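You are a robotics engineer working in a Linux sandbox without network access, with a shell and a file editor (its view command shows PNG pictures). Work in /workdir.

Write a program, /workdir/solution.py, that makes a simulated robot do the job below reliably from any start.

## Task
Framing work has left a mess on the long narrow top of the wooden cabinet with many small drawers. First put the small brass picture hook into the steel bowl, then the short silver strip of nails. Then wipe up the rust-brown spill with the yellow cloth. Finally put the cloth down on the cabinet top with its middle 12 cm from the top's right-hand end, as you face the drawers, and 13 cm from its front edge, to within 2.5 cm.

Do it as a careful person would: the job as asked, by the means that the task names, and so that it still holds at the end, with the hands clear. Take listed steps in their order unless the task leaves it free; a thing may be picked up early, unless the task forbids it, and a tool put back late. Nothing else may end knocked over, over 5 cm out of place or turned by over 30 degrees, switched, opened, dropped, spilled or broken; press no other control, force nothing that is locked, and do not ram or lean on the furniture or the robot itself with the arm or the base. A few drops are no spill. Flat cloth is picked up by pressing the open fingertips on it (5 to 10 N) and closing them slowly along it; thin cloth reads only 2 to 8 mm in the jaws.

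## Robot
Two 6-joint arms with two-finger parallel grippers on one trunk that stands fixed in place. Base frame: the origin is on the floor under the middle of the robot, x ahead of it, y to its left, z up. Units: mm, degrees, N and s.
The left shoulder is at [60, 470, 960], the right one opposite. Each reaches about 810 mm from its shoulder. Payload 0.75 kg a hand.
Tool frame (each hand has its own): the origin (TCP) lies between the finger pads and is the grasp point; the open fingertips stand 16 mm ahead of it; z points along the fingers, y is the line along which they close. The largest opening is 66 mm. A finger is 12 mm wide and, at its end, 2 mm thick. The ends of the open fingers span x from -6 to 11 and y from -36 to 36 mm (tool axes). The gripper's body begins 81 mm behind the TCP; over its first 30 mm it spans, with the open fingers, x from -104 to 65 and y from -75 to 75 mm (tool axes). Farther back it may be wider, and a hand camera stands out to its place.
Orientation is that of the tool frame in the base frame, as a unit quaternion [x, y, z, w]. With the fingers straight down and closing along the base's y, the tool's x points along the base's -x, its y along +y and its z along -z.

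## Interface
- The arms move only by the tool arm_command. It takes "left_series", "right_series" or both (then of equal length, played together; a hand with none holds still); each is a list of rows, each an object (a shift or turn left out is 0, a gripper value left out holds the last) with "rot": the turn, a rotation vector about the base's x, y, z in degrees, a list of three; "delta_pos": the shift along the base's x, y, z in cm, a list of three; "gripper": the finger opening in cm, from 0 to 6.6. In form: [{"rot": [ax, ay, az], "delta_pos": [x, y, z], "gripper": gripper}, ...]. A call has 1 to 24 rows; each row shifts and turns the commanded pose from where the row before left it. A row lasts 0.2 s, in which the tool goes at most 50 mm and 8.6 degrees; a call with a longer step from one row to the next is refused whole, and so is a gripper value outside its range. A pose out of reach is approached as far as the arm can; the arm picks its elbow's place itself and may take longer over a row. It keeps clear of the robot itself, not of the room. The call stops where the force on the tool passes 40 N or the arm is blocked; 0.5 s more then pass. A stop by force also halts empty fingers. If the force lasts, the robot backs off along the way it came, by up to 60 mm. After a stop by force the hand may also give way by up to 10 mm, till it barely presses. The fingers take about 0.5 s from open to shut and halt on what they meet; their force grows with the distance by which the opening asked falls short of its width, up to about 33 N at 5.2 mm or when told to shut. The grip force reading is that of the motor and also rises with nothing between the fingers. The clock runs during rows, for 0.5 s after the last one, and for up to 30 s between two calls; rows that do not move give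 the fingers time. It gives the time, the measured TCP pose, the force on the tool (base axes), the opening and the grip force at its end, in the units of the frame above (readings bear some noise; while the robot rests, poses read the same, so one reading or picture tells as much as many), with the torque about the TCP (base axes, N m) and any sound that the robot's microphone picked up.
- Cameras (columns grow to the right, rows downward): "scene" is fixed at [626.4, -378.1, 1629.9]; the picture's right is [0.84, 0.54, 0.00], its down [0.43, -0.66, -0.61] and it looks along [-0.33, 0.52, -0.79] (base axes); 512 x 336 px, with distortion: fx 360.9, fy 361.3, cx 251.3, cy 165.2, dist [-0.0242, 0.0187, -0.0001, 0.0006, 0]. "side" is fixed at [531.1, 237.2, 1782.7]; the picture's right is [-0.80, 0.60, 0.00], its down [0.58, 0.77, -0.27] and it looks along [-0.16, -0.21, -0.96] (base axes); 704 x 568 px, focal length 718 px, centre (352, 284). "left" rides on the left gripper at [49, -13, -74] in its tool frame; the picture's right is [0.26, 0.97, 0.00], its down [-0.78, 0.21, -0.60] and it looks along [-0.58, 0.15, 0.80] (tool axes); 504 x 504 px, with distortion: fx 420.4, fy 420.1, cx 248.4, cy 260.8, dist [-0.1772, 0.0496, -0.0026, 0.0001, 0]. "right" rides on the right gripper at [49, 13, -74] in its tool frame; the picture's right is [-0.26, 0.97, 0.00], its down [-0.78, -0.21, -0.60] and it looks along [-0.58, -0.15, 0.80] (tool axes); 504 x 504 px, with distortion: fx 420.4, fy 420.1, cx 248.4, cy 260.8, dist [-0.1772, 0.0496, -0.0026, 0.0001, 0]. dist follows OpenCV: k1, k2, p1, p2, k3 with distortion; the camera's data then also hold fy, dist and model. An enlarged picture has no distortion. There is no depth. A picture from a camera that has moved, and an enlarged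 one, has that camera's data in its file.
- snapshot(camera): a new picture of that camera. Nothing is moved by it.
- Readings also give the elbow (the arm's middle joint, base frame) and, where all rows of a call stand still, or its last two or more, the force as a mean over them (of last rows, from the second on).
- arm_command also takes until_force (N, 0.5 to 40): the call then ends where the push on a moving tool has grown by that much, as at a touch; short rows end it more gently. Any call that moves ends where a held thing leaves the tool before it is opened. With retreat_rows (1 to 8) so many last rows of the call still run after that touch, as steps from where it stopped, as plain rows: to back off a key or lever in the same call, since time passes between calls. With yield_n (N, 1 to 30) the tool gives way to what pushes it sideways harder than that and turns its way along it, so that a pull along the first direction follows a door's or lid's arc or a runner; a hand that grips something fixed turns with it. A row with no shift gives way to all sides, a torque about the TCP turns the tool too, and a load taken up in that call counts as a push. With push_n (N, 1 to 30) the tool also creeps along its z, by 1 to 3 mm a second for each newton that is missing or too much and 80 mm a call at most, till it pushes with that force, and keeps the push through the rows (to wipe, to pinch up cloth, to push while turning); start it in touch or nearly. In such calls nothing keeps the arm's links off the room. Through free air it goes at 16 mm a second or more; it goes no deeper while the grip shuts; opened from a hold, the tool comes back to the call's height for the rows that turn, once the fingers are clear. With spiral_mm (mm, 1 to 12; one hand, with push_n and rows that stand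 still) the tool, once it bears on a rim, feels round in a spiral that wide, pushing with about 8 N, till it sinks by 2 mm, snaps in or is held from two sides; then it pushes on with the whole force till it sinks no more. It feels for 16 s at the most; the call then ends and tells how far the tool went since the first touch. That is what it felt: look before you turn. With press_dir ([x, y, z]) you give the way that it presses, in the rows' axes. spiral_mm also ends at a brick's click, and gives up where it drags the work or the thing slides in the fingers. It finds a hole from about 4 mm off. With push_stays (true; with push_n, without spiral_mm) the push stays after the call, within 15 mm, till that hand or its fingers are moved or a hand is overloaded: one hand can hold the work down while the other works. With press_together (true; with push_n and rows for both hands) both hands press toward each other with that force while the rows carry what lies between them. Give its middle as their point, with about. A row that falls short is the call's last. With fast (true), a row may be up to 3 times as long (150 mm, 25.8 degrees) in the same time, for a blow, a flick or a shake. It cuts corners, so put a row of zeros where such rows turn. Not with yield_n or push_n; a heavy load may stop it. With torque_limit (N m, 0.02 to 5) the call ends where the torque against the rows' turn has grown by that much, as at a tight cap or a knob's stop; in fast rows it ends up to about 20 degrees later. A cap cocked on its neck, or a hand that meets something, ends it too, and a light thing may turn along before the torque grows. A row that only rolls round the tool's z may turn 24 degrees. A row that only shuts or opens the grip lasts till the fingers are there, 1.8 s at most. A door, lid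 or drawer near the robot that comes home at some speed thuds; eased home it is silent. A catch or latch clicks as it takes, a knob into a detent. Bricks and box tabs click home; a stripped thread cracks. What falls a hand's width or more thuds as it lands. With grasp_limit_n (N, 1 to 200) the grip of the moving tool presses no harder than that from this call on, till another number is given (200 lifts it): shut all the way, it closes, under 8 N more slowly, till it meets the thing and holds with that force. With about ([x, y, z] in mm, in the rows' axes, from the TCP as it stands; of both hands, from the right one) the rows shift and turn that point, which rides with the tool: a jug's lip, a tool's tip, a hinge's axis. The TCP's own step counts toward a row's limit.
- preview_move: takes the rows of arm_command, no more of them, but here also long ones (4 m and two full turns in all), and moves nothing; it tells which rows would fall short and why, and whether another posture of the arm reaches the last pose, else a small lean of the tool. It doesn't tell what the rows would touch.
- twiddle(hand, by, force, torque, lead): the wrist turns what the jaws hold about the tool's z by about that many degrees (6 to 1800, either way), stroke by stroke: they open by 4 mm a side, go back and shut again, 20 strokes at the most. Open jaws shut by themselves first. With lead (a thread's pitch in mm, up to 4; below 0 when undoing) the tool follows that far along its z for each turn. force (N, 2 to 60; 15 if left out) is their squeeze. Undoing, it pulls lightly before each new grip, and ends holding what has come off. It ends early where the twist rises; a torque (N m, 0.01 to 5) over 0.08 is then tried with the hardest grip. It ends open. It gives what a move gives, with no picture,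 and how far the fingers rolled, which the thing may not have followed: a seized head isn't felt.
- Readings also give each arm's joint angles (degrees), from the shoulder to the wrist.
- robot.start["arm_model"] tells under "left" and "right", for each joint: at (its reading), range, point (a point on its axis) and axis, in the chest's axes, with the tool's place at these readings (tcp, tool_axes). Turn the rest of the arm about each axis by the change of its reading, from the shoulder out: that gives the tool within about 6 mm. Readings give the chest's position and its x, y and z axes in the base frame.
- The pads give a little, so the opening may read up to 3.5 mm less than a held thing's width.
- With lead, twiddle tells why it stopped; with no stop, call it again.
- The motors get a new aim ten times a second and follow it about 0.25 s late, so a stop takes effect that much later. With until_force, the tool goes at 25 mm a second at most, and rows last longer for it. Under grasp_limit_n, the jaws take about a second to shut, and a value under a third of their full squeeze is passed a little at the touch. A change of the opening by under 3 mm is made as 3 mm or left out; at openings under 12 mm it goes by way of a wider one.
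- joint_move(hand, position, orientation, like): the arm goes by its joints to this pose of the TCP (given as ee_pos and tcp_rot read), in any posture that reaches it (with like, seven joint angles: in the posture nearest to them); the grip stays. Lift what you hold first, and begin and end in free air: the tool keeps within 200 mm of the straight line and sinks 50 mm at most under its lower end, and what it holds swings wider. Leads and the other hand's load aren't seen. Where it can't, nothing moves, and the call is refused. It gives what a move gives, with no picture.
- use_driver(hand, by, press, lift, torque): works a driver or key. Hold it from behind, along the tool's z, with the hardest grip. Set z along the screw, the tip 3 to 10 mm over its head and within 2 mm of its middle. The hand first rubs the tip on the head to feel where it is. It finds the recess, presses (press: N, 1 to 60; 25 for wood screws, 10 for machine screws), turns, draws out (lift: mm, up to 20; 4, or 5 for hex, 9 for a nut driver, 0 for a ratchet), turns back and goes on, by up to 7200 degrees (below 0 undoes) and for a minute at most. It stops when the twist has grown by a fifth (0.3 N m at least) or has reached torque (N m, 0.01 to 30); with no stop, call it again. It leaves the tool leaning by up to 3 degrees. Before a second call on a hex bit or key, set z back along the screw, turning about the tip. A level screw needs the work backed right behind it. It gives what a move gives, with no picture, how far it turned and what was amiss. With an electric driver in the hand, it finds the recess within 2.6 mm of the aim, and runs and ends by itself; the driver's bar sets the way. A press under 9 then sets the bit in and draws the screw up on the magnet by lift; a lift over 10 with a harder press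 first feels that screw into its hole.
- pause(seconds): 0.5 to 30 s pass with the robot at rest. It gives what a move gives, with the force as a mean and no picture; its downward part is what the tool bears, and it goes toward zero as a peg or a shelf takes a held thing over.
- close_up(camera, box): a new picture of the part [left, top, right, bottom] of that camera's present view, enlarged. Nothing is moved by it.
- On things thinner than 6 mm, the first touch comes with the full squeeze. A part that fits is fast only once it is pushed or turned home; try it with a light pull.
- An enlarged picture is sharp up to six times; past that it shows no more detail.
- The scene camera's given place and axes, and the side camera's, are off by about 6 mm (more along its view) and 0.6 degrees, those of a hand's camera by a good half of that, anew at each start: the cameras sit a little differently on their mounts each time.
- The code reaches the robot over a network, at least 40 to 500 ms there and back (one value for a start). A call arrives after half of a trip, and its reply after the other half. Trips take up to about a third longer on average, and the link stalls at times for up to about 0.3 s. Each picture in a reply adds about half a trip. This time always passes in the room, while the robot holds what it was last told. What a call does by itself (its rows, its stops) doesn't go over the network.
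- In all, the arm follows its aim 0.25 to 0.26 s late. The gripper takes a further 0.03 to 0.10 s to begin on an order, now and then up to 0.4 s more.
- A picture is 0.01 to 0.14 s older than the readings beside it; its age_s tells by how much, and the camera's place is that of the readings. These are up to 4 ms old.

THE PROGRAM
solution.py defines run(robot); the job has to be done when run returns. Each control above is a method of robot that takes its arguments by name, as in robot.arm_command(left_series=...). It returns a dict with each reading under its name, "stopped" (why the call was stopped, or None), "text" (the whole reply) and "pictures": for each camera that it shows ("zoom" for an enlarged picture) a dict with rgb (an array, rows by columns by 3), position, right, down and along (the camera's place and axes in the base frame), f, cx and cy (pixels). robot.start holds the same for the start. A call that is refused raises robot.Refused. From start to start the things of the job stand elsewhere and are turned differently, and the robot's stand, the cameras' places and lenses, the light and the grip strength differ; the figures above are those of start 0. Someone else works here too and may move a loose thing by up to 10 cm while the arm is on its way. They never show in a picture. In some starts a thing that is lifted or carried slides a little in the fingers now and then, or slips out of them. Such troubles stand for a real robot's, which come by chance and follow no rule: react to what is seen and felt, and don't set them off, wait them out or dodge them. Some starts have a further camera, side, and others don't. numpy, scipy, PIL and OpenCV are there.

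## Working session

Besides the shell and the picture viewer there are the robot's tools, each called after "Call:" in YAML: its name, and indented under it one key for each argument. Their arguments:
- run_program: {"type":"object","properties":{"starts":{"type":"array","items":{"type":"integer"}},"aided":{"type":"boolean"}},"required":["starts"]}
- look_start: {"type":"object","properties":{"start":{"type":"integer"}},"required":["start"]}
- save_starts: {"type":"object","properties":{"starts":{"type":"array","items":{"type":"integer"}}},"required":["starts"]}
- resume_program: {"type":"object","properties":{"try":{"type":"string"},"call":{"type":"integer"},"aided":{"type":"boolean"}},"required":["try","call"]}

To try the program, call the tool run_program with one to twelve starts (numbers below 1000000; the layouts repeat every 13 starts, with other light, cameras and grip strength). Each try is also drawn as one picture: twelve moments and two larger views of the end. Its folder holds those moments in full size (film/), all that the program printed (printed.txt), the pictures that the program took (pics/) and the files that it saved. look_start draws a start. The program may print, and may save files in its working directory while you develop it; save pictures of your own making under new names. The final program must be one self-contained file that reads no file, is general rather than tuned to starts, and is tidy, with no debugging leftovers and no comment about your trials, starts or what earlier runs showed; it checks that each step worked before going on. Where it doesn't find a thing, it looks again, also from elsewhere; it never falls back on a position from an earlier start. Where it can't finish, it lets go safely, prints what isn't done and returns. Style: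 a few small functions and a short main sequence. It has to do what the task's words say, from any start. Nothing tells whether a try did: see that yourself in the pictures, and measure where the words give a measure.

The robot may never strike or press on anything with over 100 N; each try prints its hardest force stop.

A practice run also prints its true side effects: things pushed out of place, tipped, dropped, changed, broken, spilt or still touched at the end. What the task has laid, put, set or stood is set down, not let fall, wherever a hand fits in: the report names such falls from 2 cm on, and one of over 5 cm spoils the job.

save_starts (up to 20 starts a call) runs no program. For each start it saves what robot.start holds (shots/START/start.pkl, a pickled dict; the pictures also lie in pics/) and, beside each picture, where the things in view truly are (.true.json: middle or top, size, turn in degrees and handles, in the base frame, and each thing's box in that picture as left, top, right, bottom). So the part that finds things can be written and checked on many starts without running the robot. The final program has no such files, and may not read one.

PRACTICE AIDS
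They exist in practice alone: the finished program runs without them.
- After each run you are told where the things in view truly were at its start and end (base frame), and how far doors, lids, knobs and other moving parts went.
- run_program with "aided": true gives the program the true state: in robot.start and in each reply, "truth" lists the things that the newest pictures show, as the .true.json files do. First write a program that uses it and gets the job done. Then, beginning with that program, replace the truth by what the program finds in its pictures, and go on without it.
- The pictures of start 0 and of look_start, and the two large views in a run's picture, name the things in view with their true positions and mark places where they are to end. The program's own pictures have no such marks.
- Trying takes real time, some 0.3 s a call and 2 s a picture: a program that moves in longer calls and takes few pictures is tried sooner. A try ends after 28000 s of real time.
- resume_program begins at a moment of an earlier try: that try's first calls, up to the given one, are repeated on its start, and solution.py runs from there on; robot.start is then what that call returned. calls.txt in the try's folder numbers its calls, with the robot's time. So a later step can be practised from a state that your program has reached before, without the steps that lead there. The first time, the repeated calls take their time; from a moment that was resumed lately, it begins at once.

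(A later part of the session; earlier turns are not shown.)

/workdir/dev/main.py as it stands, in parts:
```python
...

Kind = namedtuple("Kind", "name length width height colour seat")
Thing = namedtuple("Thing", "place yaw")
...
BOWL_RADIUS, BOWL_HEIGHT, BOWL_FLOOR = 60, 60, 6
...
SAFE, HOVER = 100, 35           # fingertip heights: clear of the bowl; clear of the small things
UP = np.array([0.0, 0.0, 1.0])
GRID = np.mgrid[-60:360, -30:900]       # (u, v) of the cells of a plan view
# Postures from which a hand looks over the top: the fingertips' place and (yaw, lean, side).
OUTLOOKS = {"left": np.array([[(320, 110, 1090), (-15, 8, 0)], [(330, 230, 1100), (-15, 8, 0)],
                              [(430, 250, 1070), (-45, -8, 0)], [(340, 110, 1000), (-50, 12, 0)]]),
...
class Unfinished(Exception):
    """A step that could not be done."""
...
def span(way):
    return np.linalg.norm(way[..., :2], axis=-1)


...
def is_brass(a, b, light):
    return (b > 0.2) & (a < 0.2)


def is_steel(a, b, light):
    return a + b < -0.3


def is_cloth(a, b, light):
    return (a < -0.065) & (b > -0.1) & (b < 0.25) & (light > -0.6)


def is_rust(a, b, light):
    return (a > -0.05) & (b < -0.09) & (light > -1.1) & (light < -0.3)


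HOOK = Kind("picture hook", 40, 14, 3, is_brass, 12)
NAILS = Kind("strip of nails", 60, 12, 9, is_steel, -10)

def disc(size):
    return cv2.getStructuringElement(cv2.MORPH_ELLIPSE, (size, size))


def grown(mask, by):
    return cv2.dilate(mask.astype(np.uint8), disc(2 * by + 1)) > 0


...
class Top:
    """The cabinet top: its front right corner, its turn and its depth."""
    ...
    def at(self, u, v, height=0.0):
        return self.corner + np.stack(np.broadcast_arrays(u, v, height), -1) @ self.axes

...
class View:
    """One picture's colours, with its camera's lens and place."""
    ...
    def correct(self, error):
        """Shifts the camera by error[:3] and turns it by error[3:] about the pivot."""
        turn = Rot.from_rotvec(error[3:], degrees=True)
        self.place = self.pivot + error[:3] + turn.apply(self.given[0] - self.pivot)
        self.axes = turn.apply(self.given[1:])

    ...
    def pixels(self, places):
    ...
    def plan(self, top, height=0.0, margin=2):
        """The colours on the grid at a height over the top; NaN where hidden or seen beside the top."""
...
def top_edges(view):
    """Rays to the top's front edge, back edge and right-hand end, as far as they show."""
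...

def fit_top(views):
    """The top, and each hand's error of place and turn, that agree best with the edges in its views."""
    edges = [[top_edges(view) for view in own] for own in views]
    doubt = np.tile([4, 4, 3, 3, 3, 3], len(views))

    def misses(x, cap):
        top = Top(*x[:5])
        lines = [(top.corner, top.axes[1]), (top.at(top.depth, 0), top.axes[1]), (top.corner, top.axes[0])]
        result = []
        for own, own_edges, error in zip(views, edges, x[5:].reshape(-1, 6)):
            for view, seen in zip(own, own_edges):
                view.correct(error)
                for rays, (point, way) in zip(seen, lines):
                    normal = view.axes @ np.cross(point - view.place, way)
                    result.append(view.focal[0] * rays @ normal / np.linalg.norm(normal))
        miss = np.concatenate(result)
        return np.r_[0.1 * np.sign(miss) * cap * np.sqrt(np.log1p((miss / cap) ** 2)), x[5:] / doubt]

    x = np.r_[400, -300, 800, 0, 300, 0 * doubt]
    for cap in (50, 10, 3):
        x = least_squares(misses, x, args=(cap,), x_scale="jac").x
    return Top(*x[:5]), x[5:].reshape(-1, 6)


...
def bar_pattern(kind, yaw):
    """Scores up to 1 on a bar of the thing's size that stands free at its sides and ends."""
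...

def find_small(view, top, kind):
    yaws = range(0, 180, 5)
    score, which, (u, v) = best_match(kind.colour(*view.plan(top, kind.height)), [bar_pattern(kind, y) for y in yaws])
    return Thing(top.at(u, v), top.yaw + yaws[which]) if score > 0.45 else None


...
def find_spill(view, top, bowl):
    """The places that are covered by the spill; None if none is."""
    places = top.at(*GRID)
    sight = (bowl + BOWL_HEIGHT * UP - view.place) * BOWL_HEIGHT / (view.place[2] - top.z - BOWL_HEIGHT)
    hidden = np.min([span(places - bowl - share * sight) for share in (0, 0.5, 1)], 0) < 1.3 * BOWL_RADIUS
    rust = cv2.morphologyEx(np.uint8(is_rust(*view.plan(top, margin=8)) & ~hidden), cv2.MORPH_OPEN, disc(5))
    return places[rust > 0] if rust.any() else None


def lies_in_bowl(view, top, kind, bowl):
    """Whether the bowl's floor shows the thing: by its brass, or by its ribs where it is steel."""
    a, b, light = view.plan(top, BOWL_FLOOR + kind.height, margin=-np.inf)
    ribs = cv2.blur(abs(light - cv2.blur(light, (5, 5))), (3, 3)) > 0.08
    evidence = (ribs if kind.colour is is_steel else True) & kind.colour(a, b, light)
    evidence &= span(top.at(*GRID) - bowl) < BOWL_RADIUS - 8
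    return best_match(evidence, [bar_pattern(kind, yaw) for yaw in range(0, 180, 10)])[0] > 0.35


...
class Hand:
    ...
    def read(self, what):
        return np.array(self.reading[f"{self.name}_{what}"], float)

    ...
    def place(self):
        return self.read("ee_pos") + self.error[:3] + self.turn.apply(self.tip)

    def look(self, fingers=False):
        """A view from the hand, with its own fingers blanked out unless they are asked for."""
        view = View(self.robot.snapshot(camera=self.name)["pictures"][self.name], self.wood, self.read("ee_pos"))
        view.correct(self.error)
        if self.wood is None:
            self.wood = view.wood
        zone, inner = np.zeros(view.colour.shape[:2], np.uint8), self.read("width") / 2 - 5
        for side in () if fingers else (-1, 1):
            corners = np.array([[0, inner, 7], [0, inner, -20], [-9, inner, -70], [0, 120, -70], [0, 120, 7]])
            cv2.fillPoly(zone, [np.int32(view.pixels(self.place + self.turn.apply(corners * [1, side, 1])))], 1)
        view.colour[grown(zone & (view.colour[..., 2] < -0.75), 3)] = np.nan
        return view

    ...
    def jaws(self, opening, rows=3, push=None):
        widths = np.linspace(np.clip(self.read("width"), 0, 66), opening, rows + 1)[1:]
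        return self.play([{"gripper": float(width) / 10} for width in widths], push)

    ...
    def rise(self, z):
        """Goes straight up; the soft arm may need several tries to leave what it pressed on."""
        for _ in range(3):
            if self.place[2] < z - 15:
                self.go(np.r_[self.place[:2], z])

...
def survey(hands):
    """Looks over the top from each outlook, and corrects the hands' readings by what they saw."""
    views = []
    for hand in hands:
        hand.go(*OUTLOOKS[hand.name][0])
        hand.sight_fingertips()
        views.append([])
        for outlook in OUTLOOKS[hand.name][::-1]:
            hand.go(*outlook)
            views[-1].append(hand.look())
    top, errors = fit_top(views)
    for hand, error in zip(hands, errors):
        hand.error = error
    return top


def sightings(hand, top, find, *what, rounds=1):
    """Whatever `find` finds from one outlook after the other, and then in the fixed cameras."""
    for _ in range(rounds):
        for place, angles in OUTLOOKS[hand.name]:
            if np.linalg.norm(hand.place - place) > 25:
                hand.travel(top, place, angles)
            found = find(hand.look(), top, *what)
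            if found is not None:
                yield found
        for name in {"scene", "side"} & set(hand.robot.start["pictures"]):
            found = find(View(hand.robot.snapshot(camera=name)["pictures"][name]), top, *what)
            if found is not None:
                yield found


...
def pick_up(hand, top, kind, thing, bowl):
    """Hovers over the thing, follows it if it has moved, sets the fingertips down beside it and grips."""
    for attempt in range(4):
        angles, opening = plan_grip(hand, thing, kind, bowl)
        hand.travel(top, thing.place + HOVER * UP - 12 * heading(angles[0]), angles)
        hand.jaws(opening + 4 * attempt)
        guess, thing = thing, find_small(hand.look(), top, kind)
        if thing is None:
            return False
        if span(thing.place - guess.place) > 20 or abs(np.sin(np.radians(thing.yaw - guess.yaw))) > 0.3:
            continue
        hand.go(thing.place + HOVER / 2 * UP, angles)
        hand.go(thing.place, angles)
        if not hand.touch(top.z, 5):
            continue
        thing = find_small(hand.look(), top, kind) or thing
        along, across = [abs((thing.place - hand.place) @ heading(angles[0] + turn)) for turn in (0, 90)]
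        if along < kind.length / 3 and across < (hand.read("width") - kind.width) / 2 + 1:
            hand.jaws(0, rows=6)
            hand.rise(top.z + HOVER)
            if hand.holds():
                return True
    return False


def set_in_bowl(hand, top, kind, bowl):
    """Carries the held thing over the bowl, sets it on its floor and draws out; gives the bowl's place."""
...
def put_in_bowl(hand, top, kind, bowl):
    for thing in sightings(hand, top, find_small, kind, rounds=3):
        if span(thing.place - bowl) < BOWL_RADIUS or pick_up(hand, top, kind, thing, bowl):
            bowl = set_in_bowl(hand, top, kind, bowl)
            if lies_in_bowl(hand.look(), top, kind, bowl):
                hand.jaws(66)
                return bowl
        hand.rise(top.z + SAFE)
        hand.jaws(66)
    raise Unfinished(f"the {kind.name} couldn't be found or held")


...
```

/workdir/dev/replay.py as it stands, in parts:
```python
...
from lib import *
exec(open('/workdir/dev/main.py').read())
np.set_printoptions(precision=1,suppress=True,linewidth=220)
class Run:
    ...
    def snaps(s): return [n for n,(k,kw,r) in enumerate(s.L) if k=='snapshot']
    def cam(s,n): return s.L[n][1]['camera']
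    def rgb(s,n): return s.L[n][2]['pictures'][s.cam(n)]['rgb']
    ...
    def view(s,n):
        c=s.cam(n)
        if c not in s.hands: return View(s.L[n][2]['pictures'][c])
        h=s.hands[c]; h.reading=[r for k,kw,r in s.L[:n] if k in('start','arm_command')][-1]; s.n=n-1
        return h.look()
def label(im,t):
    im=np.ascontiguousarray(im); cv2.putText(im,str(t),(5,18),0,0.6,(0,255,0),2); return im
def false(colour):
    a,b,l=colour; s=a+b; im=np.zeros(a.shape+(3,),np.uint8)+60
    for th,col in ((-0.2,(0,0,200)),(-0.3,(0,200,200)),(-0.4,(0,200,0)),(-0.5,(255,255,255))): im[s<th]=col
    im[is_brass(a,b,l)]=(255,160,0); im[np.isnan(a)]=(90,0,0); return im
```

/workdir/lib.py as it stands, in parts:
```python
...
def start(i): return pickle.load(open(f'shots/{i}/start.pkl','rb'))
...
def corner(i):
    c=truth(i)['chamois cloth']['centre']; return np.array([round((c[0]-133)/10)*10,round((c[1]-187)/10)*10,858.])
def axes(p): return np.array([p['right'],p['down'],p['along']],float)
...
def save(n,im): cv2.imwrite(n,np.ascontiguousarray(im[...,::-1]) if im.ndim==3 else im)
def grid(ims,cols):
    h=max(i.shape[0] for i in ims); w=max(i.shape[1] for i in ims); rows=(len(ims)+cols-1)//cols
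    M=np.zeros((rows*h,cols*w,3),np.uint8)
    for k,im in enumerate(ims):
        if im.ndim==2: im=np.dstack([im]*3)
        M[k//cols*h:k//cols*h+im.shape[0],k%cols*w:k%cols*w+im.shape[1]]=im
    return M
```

View /workdir/start0/pics/000_scene.png

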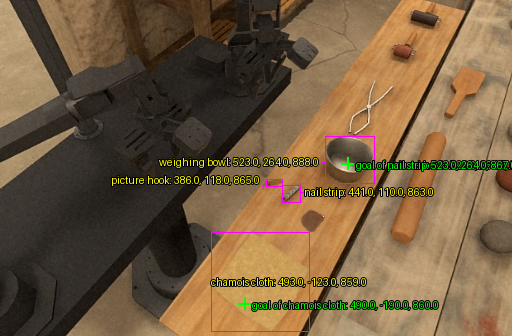

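View /workdir/start0/pics/000_side.png

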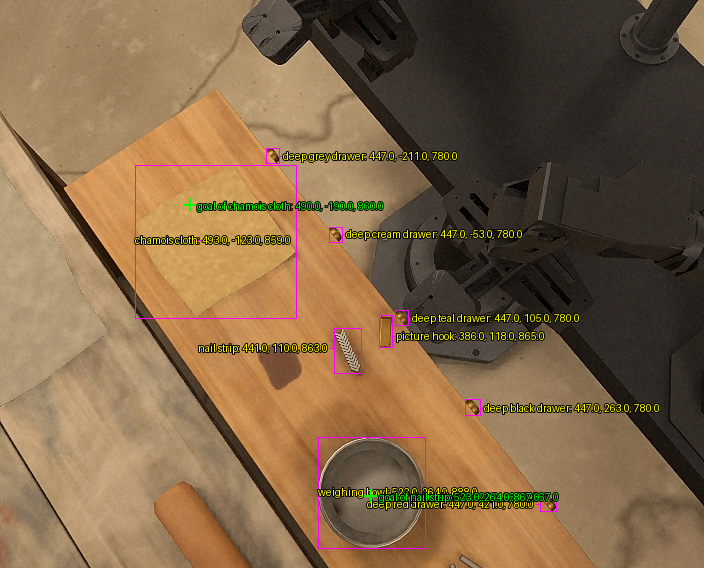

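```bash
cd /workdir && python3 - <<'E'
s=open('dev/main.py').read()
s=s.replace('''def fit_top(views):
    """The top, and each hand's error of place and turn, that agree best with the edges in its views."""
    edges = [[top_edges(view) for view in own] for own in views]
    doubt = np.tile([4, 4, 3, 3, 3, 3], len(views))
''','''def fit_top(views, doubts):
    """The top, and each camera's error of place and turn, that agree best with the edges in its views."""
    edges = [[top_edges(view) for view in own] for own in views]
    doubt = np.concatenate(doubts)
''')
s=s.replace('''    top, errors = fit_top(views)
''','''    fixed = [[View(picture, pivot=picture["position"])] for name, picture in hands[0].robot.start["pictures"].items()
             if name in FIXED_CAMERAS]
    top, errors = fit_top(views + fixed, [HAND_DOUBT] * len(views) + [FIXED_DOUBT] * len(fixed))
''')
s=s.replace('''UP = np.array([0.0, 0.0, 1.0])
''','''UP = np.array([0.0, 0.0, 1.0])
FIXED_CAMERAS = ("side", "scene")
HAND_DOUBT, FIXED_DOUBT = (4, 4, 3, 3, 3, 3), (5, 5, 5, 0.4, 0.4, 0.4)     # likely errors of place and turn
''')
open('dev/main.py','w').write(s)
E
cat > dev/t4.py <<'E'
exec(open('dev/replay.py').read())
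import sys
for d in sys.argv[1:]:
    R=Run(d); print(d,R.top.corner-corner(R.i%13),round(R.top.yaw,1),round(R.top.depth),[h.error for h in R.hands.values()])
E
python3 dev/t4.py 009_start0 009_start6
cat > dev/t5.py <<'E'
exec(open('dev/replay.py').read())
ims=[]
for i in range(20):
    s=start(i)
    for c in ('scene','side'):
        if c not in s['pictures']: continue
        p=s['pictures'][c]; v=View(p,pivot=p['position']); E=top_edges(v); im=p['rgb'].copy()
        top=Top(*corner(i%13),0,260)
        for e,col in zip(E,((255,0,0),(0,255,0),(0,0,255))):
            px=v.pixels(v.place+1000*e@v.axes).round().astype(int)
            im[px[:,1].clip(0,im.shape[0]-1),px[:,0].clip(0,im.shape[1]-1)]=col
        if c=='scene': ims.append(label(im,i))
        print(i,c,[len(e) for e in E],end='; ')
save('v/a.png',grid(ims[:12],3))
E
python3 dev/t5.py
```

```text
009_start0 [2.8 2.  0.4] 0.4 255 [array([-4.1, -0.5,  0.8, -0.8, -0.3,  1.7]), array([ 2.2, -1.3,  1. , -0.6, -1.2,  1.3])]
009_start6 [-0.6 -0.3 -0.3] 0.2 253 [array([-0.7,  3.4, -0.2, -4.4,  2.6, -2. ]), array([ 2.8, -1.2,  2.5, -0. , -0.5, -3.4])]
0 scene [320, 318, 9]; 0 side [507, 373, 147]; 1 scene [315, 202, 50]; 1 side [748, 767, 192]; 2 scene [389, 225, 55]; 2 side [417, 299, 172]; 3 scene [386, 378, 28]; 3 side [403, 307, 154]; 4 scene [532, 130, 148]; 4 side [586, 568, 216]; 5 scene [409, 331, 109]; 5 side [548, 546, 27]; 6 scene [407, 304, 156]; 6 side [717, 656, 132]; 7 scene [328, 307, 26]; 7 side [461, 422, 145]; 8 scene [460, 417, 102]; 8 side [697, 682, 123]; 9 scene [387, 314, 79]; 9 side [492, 527, 80]; 10 scene [266, 208, 100]; 10 side [535, 579, 148]; 11 scene [351, 205, 137]; 11 side [773, 773, 260]; 12 scene [373, 41, 142]; 12 side [500, 393, 91]; 13 scene [319, 322, 18]; 13 side [587, 671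, 228]; 14 scene [316, 277, 31]; 14 side [717, 597, 129]; 15 scene [350, 306, 49]; 15 side [495, 279, 175]; 16 scene [438, 50, 113]; 16 side [401, 359, 180]; 17 scene [230, 191, 78]; 17 side [619, 688, 181]; 18 scene [245, 220, 112]; 18 side [537, 369, 50]; 19 scene [402, 264, 101]; 19 side [622, 619, 126]; 
```

View /workdir/v/a.png

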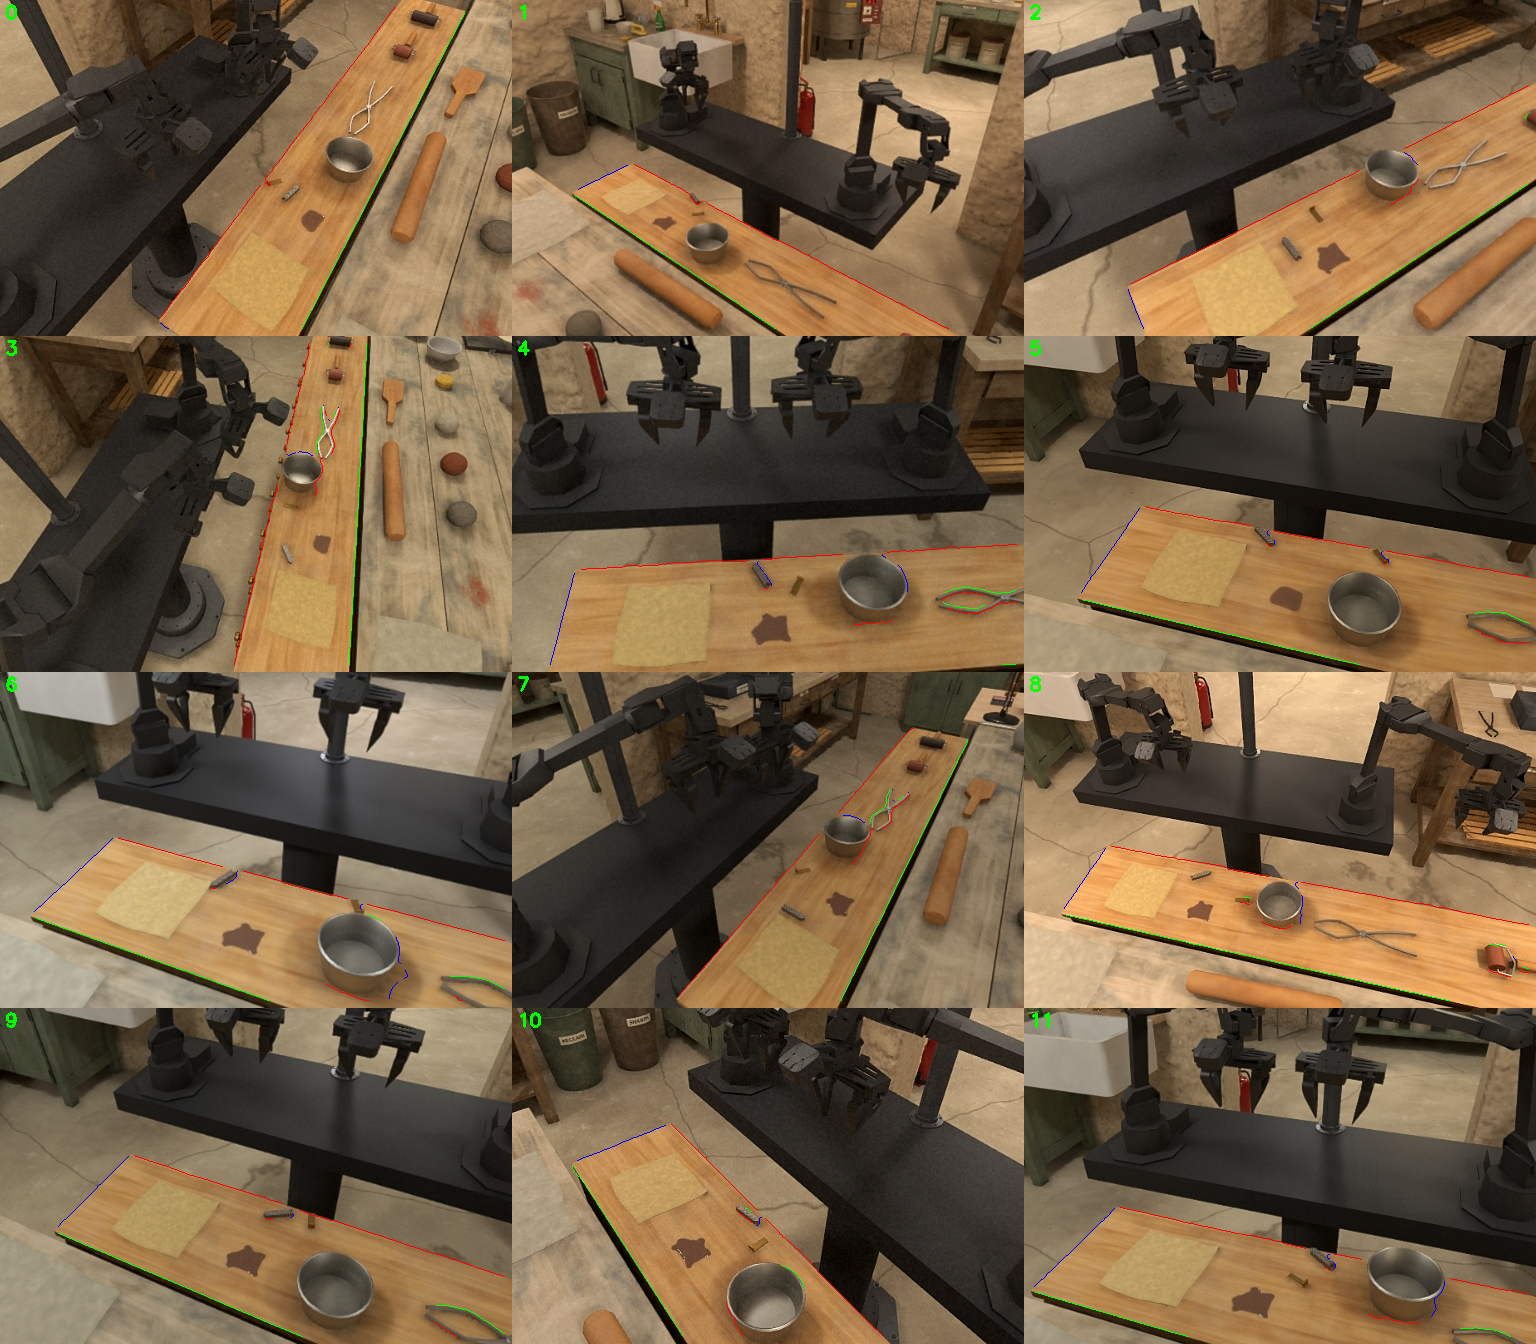

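```bash
cd /workdir && cat > dev/t5.py <<'E'
exec(open('dev/replay.py').read())
out={'scene':[],'side':[]}
for i in range(20):
    s=start(i)
    for c in ('scene','side'):
        p=s['pictures'][c]; v=View(p,pivot=p['position']); E=top_edges(v)
        def misses(x,cap):
            top=Top(*corner(i%13),0,x[0]); v.correct(x[1:])
            lines = [(top.corner, top.axes[1]), (top.at(top.depth, 0), top.axes[1]), (top.corner, top.axes[0])]
            res=[]
            for rays,(point,way) in zip(E,lines):
                normal = v.axes @ np.cross(point - v.place, way); res.append(v.focal[0]*rays@normal/np.linalg.norm(normal))
            m=np.concatenate(res); return np.r_[0.1*np.sign(m)*cap*np.sqrt(np.log1p((m/cap)**2)),x[1:]/FIXED_DOUBT]
        x=np.r_[260,np.zeros(6)]
        for cap in (10,3,1): x=least_squares(misses,x,args=(cap,)).x
        out[c].append(np.r_[x,np.linalg.norm(v.place-corner(i%13)-[130,300,0])/p['f']])
for c in out:
    a=np.array(out[c]); print(c,a[:,0],a[:,-1]); print(a.mean(0),a.std(0))
E
python3 dev/t5.py
```

```text
scene [252.8 256.8 260.8 257.1 111.7 256.4 257.  257.8 253.8 259.4 255.3 255.6 101.9 256.7 252.8 257.7  97.6 259.8 254.6 258.3] [2.4 3.4 2.1 2.8 1.9 2.  1.9 2.4 3.  2.  2.  1.9 1.8 2.3 2.5 2.6 1.8 2.5 2.3 2.2]
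[233.7   0.2   0.4  -0.4   0.   -0.   -0.    2.3] [54.7  1.6  0.9  1.   0.2  0.2  0.2  0.4]
side [256.9 255.  258.9 256.7 258.1 255.9 256.4 255.4 255.4 257.6 254.6 257.1 257.3 254.3 258.9 256.1 256.  255.4 255.9 255.9] [1.3 1.4 1.5 1.7 1.7 1.4 1.7 1.5 1.6 1.5 1.6 1.3 1.4 1.7 1.7 1.4 1.6 1.7 1.3 1.5]
[256.4   0.   -0.1  -0.1   0.   -0.    0.    1.5] [1.3 1.1 1.4 0.7 0.2 0.1 0.2 0.1]
```

```bash
cd /workdir && python3 - <<'E'
s=open('dev/main.py').read()
s=s.replace('''(top.at(top.depth, 0), top.axes[1]), (top.corner, top.axes[0])]''','''(top.at(top.depth, 0), -top.axes[1]), (top.corner, -top.axes[0])]''')
s=s.replace('''                    normal = view.axes @ np.cross(point - view.place, way)
                    result.append(view.focal[0] * rays @ normal / np.linalg.norm(normal))
        miss = np.concatenate(result)
''','''                    inward = view.axes @ np.cross(point - view.place, way)
                    result.append(view.focal[0] * rays @ inward / np.linalg.norm(inward))
        miss = np.concatenate(result) - 1       # an outline runs a pixel inside its edge
''')
open('dev/main.py','w').write(s)
E
python3 dev/t4.py 009_start0 009_start6; sed -n 1,60p dev/t_survey3.py; sed -n 1,50p dev/probe2.py
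```

```text
009_start0 [2.3 1.  1.2] 0.4 257 [array([-4.2, -0.3,  1.4, -0.7, -0.3,  1.7]), array([ 2.4, -1.7,  1.4, -0.5, -1.3,  1.3])]
009_start6 [-0.9 -1.4 -0.2] 0.3 256 [array([-1. ,  3.6,  0.1, -4.2,  2.6, -1.8]), array([ 3. , -1.5,  2.8,  0. , -0.5, -3.3])]
import sys; sys.path.insert(0,'.')
from lib import *
exec(open('dev/p1.py').read())
np.set_printoptions(precision=1,suppress=True,linewidth=220)
def fit(groups,dev):
    views=[(g,v) for g,G in enumerate(groups) for v in G]; edges=[top_edges(v) for g,v in views]
    doubt=np.r_[np.tile([4,4,3,3,3,3],len(groups)),np.tile([.7,.7,.7,dev,dev,dev],len(views))]
    def misses(x,cap):
        top=Top(*x[:5]); E=x[5:].reshape(-1,6)
        lines = [(top.corner, top.axes[1]), (top.at(top.depth, 0), top.axes[1]), (top.corner, top.axes[0])]
        result=[x[5:]/doubt]
        for k,((g,view),seen) in enumerate(zip(views,edges)):
            view.correct(E[g]+E[len(groups)+k])
            for rays,(point,way) in zip(seen,lines):
                normal = view.axes @ np.cross(point - view.place, way)
                miss = view.focal[0] * rays @ normal / np.linalg.norm(normal)
                result.append(0.2 * np.sign(miss) * cap * np.sqrt(np.log1p((miss / cap) ** 2)))
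        return np.concatenate(result)
    x=np.r_[400,-300,800,0,300,np.zeros(len(doubt))]
    for cap in (50,10,3,1.5): x=least_squares(misses,x,args=(cap,),x_scale='jac').x
    return x
for i in (0,3,7,12):
    L=pickle.load(open(f'runs/003_start{i}/log.pkl','rb')); P=[e for e in L if 'pic' in e]
    V={k:View(e['pic'],np.array(e['r'][e['hand']+'_ee_pos']),np.zeros(6),WOOD) for k,e in enumerate(P) if k>2}
    if i==0:
        for k in V: print(k,P[k]['r'][P[k]['hand']+'_ee_pos'],(Rot.from_quat(P[k]['r'][P[k]['hand']+'_tcp_rot'])*tool_turn((0,0,0)).inv()).as_euler('ZYX',degrees=True),[len(e) for e in top_edges(V[k])])
    for gs in ([[3,4],[12,13]],[[3,4,5],[12,13,14]],[[3,4,10,11],[12,13,20]]):
      for dev in (0.01,0.4):
        x=fit([[V[k] for k in G] for G in gs],dev)
        print(i,gs,dev,x[:3]-corner(i),x[3:5],x[5:11],x[11:17])

def run(robot):
    left, right = Hand(robot,'left'), Hand(robot,'right')
    views=[]
    for hand,poses in ((right,[((330,-300,1000),(25,8,0)),((400,-260,1060),(15,-8,0)),((320,-210,1110),(15,8,0))]),(left,[((320,130,1000),(-50,8,0)),((400,160,1060),(-40,-5,0)),((320,130,1100),(-15,8,0))])):
        own=[]
        for p,a in poses:
            hand.go(np.array(p),np.array(a)); own.append(hand.look())
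        views.append(own)
    top,(right.error,left.error)=fit_top(views)
    print(top.corner.round(1),round(top.yaw,2),round(top.depth,1),left.error.round(1),right.error.round(1))
    left.jaws(0); left.look(); left.jaws(66)
```

```bash
cd /workdir && python3 - <<'E'
s=open('dev/main.py').read()
s=s.replace('''[[0, inner, 7], [0, inner, -20], [-9, inner, -70], [0, 120, -70], [0, 120, 7]]''','''[[12, inner, 5], [0, inner, -20], [-9, inner, -70], [0, 120, -70], [12, 120, 5]]''')
s=s.replace('''    return (b > 0.2) & (a < 0.2)''','''    return (b + 0.25 * np.maximum(light, 0) > 0.2) & (a < 0.3)''')
open('dev/main.py','w').write(s)
E
grep -v '^  #' runs/009_start6/out.txt | head -24 | cut -c1-200; grep snapshot runs/009_start6/out.txt | cut -c1-30 | head -24 | tr '\n' ' '; grep snapshot runs/009_start0/out.txt | cut -c1-7 | head -24 | tr '\n' ' '
```

```text
survey ((right, left)) => Top([ 406.  -361.9  856.9] 0.4 247.1) [0.9s]
    right [ 2.1 -2.6  1.7 -0.2  0.2 -3.3] [ 0.8  4.3 16. ] [ 29.9  46.4 514. ]
    left [-2.1  2.6 -1.7 -4.7  3.3 -2.3] [-0.9 -1.6 16. ] [ 32.2  48.2 488.5]
0.27 find_bowl (View) => None [0.2s]
0.61 find_bowl (View) => [549.5 209.  856.9] [0.2s]
search (left, bowl, find_bowl) => [549.5 209.  856.9] [0.6s]
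0.78 find_small (View, pictu) => ([422.7 182.2 856.9], 25.36) [0.8s]
plan_grip (left, ([422.7 182.2 856.9], 25.36), pictu, [549.5 209.  856.9]) => ([21.6  0.   0. ], 30.07) [0.0s]
0.76 find_small (View, pictu) => ([424.6 188.3 856.9], 20.36) [0.8s]
0.53 find_small (View, pictu) => ([425.6 189.3 856.9], 20.36) [0.8s]
pick_up (left, pictu, ([422.7 182.2 856.9], 25.36), [549.5 209.  856.9]) => True [1.7s]
plan_over_bowl (left, [549.5 209.  856.9], 0.00) => ([527.4 220.8 966.9], [-28.1   2.    0. ]) [0.0s]
0.56 find_bowl (View) => [552.5 207.  856.9] [0.2s]
plan_over_bowl (left, [552.5 207.  856.9], 0.00) => ([530.5 218.8 966.9], [-28.1   3.    0. ]) [0.0s]
set_in_bowl (left, pictu, [549.5 209.  856.9]) => [552.5 207.  856.9] [0.3s]
0.75 lies_in_bowl (View, pictu, [552.5 207.  856.9]) => True [0.5s]
put_in_bowl (left, pictu, [549.5 209.  856.9]) => [552.5 207.  856.9] [3.4s]
0.61 find_small (View, strip) => ([608.4 216.4 856.9], 20.36) [0.7s]
plan_over_bowl (left, [552.5 207.  856.9], 8.68) => ([530.5 218.8 966.9], [-28.1   8.7   0. ]) [0.0s]
0.67 find_bowl (View) => [549.5 204.  856.9] [0.2s]
plan_over_bowl (left, [549.5 204.  856.9], 8.68) => ([527.6 216.  966.9], [-28.5   8.7   0. ]) [0.0s]
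set_in_bowl (left, strip, [552.5 207.  856.9]) => [549.5 204.  856.9] [0.3s]
0.00 lies_in_bowl (View, strip, [549.5 204.  856.9]) => False [0.4s]
0.59 find_small (View, strip) => ([606.9 139.4 856.9], 10.36) [0.8s]
  #3 snapshot {'camera': 'righ   #6 snapshot {'camera': 'righ   #8 snapshot {'camera': 'righ   #10 snapshot {'camera': 'rig   #13 snapshot {'camera': 'lef   #16 snapshot {'camera': 'lef   #18 snapshot {'camera': 'lef   #20 snapshot {'camera': 'lef   #22 snapshot {'camera': 'lef   #23 snapshot {'camera': 'lef   #25 snapshot {'camera': 'lef   #27 snapshot {'camera': 'lef   #31 snapshot {'camera': 'lef   #36 snapshot {'camera': 'lef   #42 snapshot {'camera': 'lef   #52 snapshot {'camera': 'lef   #55 snapshot {'camera': 'lef   #57 snapshot {'camera': 'lef   #60 snapshot {'camera': 'lef   #63 snapshot {'camera': 'lef   #67 snapshot {'camera': 'lef   #73 snapshot {'camera': 'lef   #78 snapshot {'camera': 'lef   #84 snapshot {'camera': 'lef   #3 sn   #6 sn   #8 sn   #10 s   #13 s   #16 s   #18 s   #20 s   #22 s   #23 s   #24 s   #28 s   #33 s   #37 s   #42 s   #48 s   #58 s   #61 s   #65 s   #70 s   #76 s   #86 s   #89 s   #93 s 
```

```bash
cd /workdir && cat > dev/t6.py <<'E'
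exec(open('dev/replay.py').read())
ims=[]
for d,ns in (('009_start6',(27,31,52,78)),('009_start0',(28,37,58,70))):
    R=Run(d)
    for n in ns:
        v=R.view(n); ims+=[label(R.rgb(n)[60:460,50:450].copy(),n),false(np.moveaxis(v.colour,-1,0))[60:460,50:450]]
save('v/a.png',grid(ims,4))
E
python3 dev/t6.py
```

```text
(no output)
```

View /workdir/v/a.png

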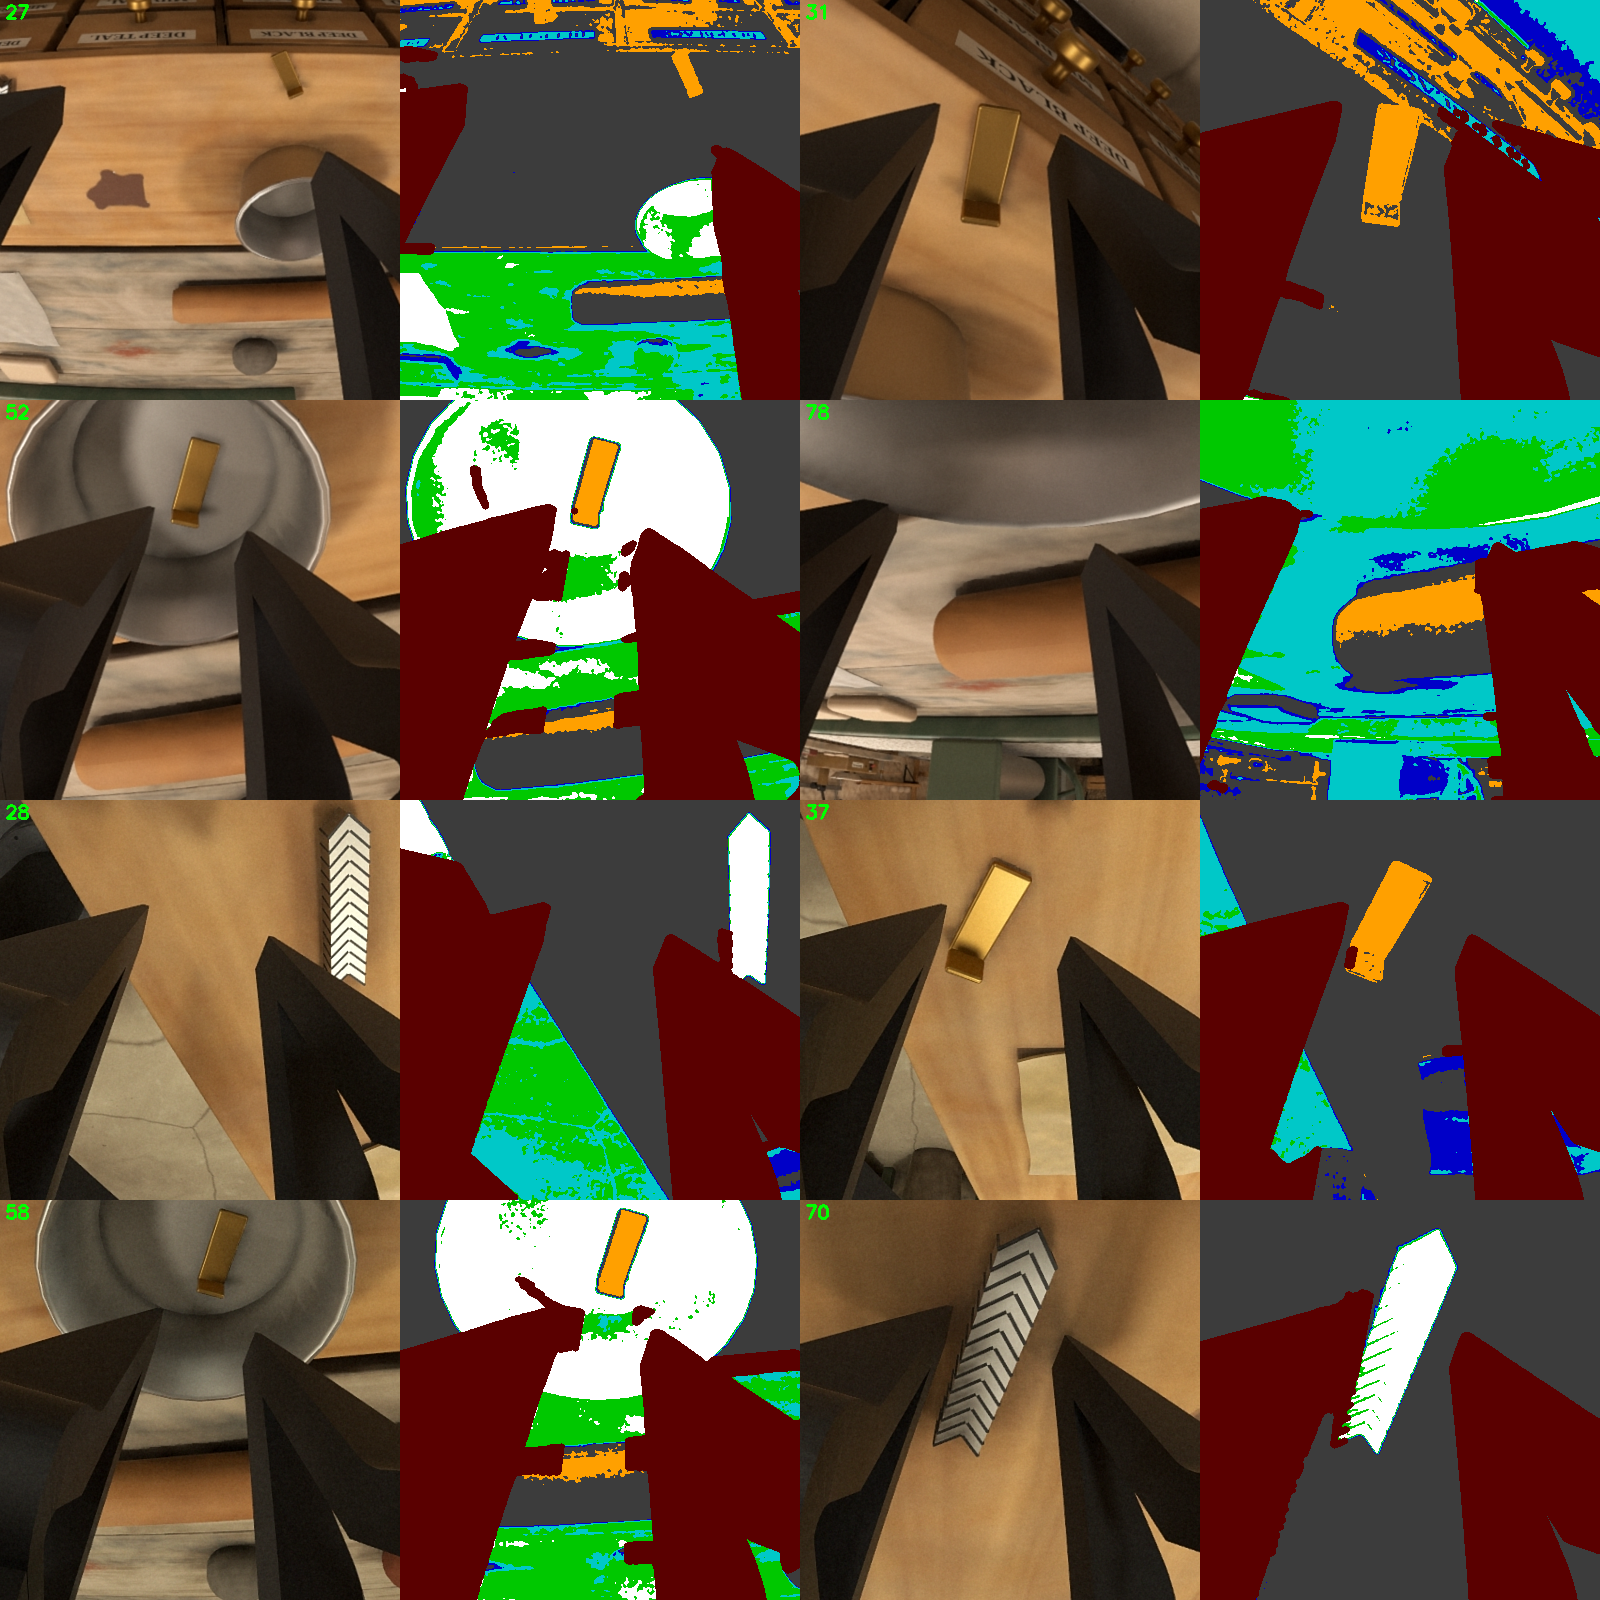

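```bash
cd /workdir && python3 - <<'E'
s=open('dev/main.py').read()
def rep(a,b):
    global s
    assert s.count(a)==1,(s.count(a),a)
    s=s.replace(a,b)
rep('''"name length width height colour seat"''','''"name length width height from_afar from_near seat"''')
rep('''def is_cloth(a, b, light):''','''def is_ribbed_steel(a, b, light):
    ribs = cv2.cornerMinEigenVal(np.nan_to_num(light), 5) > 0.0025
    return ribs & is_steel(a, b, light) & ~grown(np.isnan(light), 2)


def is_cloth(a, b, light):''')
rep('''3, is_brass, 12)''','''3, is_brass, is_brass, 12)''')
rep('''9, is_steel, -10)''','''9, is_steel, is_ribbed_steel, -10)''')
rep('''def find_small(view, top, kind):
    yaws = range(0, 180, 5)
    score, which, (u, v) = best_match(kind.colour(*view.plan(top, kind.height)), [bar_pattern(kind, y) for y in yaws])
    return Thing(top.at(u, v), top.yaw + yaws[which]) if score > 0.45 else None
''','''def best_bar(evidence, top, kind, least):
    yaws = range(0, 180, 5)
    score, which, (u, v) = best_match(evidence, [bar_pattern(kind, yaw) for yaw in yaws])
    return Thing(top.at(u, v), top.yaw + yaws[which]) if score > least else None


def hidden_by(bowl, view, top, spare):
    """The cells of a plan view that the bowl stands on or hides, with some to spare."""
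    places, shares = top.at(*GRID), np.linspace(0, 1, 4)
    sight = (view.place - places) * BOWL_HEIGHT / (view.place[2] - top.z)
    return np.any([span(places + s * sight - bowl) < BOWL_RADIUS * (0.75 + s / 4) + spare for s in shares], 0)


def find_small(view, top, kind, bowl):
    looks = kind.from_near if view.place[2] < top.z + 160 else kind.from_afar
    return best_bar(looks(*view.plan(top, kind.height)) & ~hidden_by(bowl, view, top, 8), top, kind, 0.4)
''')
rep('''    places = top.at(*GRID)
    sight = (bowl + BOWL_HEIGHT * UP - view.place) * BOWL_HEIGHT / (view.place[2] - top.z - BOWL_HEIGHT)
    hidden = np.min([span(places - bowl - share * sight) for share in (0, 0.5, 1)], 0) < 1.3 * BOWL_RADIUS
    rust = cv2.morphologyEx(np.uint8(is_rust(*view.plan(top, margin=8)) & ~hidden), cv2.MORPH_OPEN, disc(5))
    return places[rust > 0] if rust.any() else None
''','''    rust = is_rust(*view.plan(top, margin=8)) & ~hidden_by(bowl, view, top, 20)
    rust = cv2.morphologyEx(np.uint8(rust), cv2.MORPH_OPEN, disc(5))
    return top.at(*GRID)[rust > 0] if rust.any() else None
''')
rep('''    """Whether the bowl's floor shows the thing: by its brass, or by its ribs where it is steel."""
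    a, b, light = view.plan(top, BOWL_FLOOR + kind.height, margin=-np.inf)
    ribs = cv2.blur(abs(light - cv2.blur(light, (5, 5))), (3, 3)) > 0.08
    evidence = (ribs if kind.colour is is_steel else True) & kind.colour(a, b, light)
    evidence &= span(top.at(*GRID) - bowl) < BOWL_RADIUS - 8
    return best_match(evidence, [bar_pattern(kind, yaw) for yaw in range(0, 180, 10)])[0] > 0.35
''','''    evidence = kind.from_near(*view.plan(top, BOWL_FLOOR + kind.height, margin=-np.inf))
    return best_bar(evidence & (span(top.at(*GRID) - bowl) < BOWL_RADIUS - 8), top, kind, 0.3) is not None
''')
rep('''find_small(hand.look(), top, kind)
        if thing is None''','''find_small(hand.look(), top, kind, bowl)
        if thing is None''')
rep('''find_small(hand.look(), top, kind) or thing''','''find_small(hand.look(), top, kind, bowl) or thing''')
rep('''    for thing in sightings(hand, top, find_small, kind, rounds=3):
        if span(thing.place - bowl) < BOWL_RADIUS or pick_up(hand, top, kind, thing, bowl):
            bowl = set_in_bowl(hand, top, kind, bowl)
            if lies_in_bowl(hand.look(), top, kind, bowl):
                hand.jaws(66)
                return bowl
        hand.rise(top.z + SAFE)
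        hand.jaws(66)
    raise Unfinished(f"the {kind.name} couldn't be found or held")
''','''    for thing in sightings(hand, top, find_small, kind, bowl, rounds=3):
        if pick_up(hand, top, kind, thing, bowl):
            bowl = set_in_bowl(hand, top, kind, bowl)
            if lies_in_bowl(hand.look(), top, kind, bowl):
                hand.jaws(66)
                return bowl
        hand.rise(top.z + SAFE)
        hand.jaws(66)
    raise Unfinished(f"the {kind.name} couldn't be found or held")
''')
rep('''{"scene", "side"} & set(hand.robot.start["pictures"]):''','''filter(hand.robot.start["pictures"].get, FIXED_CAMERAS):''')
open('dev/main.py','w').write(s)
E
cat > dev/t7.py <<'E'
exec(open('dev/replay.py').read())
import sys
_bm=best_match
def best_match(e,p):
    global SC; r=_bm(e,p); SC=r[0]; return r
for d in sys.argv[1:]:
    R=Run(d); print(d)
    for n in R.snaps():
        if n<=R.after or n>100: continue
        v=R.view(n); T={}
        for m in range(n+1):
            if R.L[m][0] in('snapshot','start'): T.update({t['name']:t for t in R.L[m][2].get('truth') or []})
        bowl=np.r_[T['weighing bowl']['centre'][:2],R.top.z]; o=f'{n} {R.cam(n)} h{v.place[2]-R.top.z:.0f}'
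        for k,name in((HOOK,'picture hook'),(NAILS,'nail strip')):
            f=find_small(v,R.top,k,bowl); o+=f' | {SC:.2f} '+(str((f.place-T[name]['centre'])[:2]) if f else '-')
            lies_in_bowl(v,R.top,k,bowl); o+=f' in {SC:.2f}' if SC>0.1 else ''
        print(o)
E
python3 dev/t7.py 009_start0 009_start6
```

```text
009_start0
23 left h317 | 0.86 [0.4 2.9] | 0.83 [0.5 3.2]
24 left h317 | 0.86 [0.4 2.9] | 0.83 [0.5 3.2]
28 left h128 | 0.00 - | 0.78 [-1.5  2.2]
33 left h334 | 0.80 [0.9 6. ] | 0.66 [ 62.2 358.6]
37 left h116 | 0.83 [-2. -1.] | 0.14 -
42 left h80 | 0.78 [-2.  0.] | 0.06 -
48 left h188 | 0.00 - in 0.41 | 0.00 -
58 left h197 | 0.00 - in 0.82 | 0.00 - in 0.14
61 left h326 | 0.00 - in 0.40 | 0.83 [0.5 3.2]
65 left h127 | 0.00 - | 0.72 [0.5 1.2]
70 left h89 | 0.04 - | 0.72 [-0.5  0.2]
76 left h204 | 0.00 - | 0.21 - in 0.27
86 left h204 | 0.00 - in 0.82 | 0.11 - in 0.65
89 left h330 | 0.00 - in 0.77 | 0.69 [-47.5 161.4] in 0.10
93 left h126 | 0.65 [-12.9  51.7] | 0.09 -
99 left h55 | 0.67 [-33.  -90.4] | 0.00 -
009_start6
23 left h320 | 0.85 [0.5 1.1] | 0.02 -
25 left h320 | 0.85 [2.5 4.1] | 0.64 [ 85.2 522.6]
27 left h323 | 0.82 [1.5 0.1] | 0.47 [ 62.7 422.5]
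31 left h121 | 0.79 [2.5 4.1] | 0.00 -
36 left h89 | 0.71 [1.5 4.1] | 0.00 -
42 left h218 | 0.00 - in 0.44 | 0.01 - in 0.11
52 left h194 | 0.00 - in 0.79 | 0.00 - in 0.15
55 left h321 | 0.19 - in 0.56 | 0.38 -
57 left h205 | 0.07 - in 0.80 | 0.00 - in 0.11
60 left h191 | 0.00 - in 0.76 | 0.00 - in 0.14
63 left h318 | 0.25 - in 0.70 | 0.57 [ 58.5 457.5]
67 left h94 | 0.00 - in 0.58 | 0.00 - in 0.15
73 left h121 | 0.00 - in 0.81 | 0.00 - in 0.22
78 left h111 | 0.07 - | 0.00 -
84 left h85 | 0.00 - | 0.00 -
89 left h320 | 0.03 - in 0.74 | 0.46 [ 60.6 446.5]
93 left h76 | 0.46 [76.2 33.2] | 0.00 -
99 left h76 | 0.00 - | 0.04 -
```

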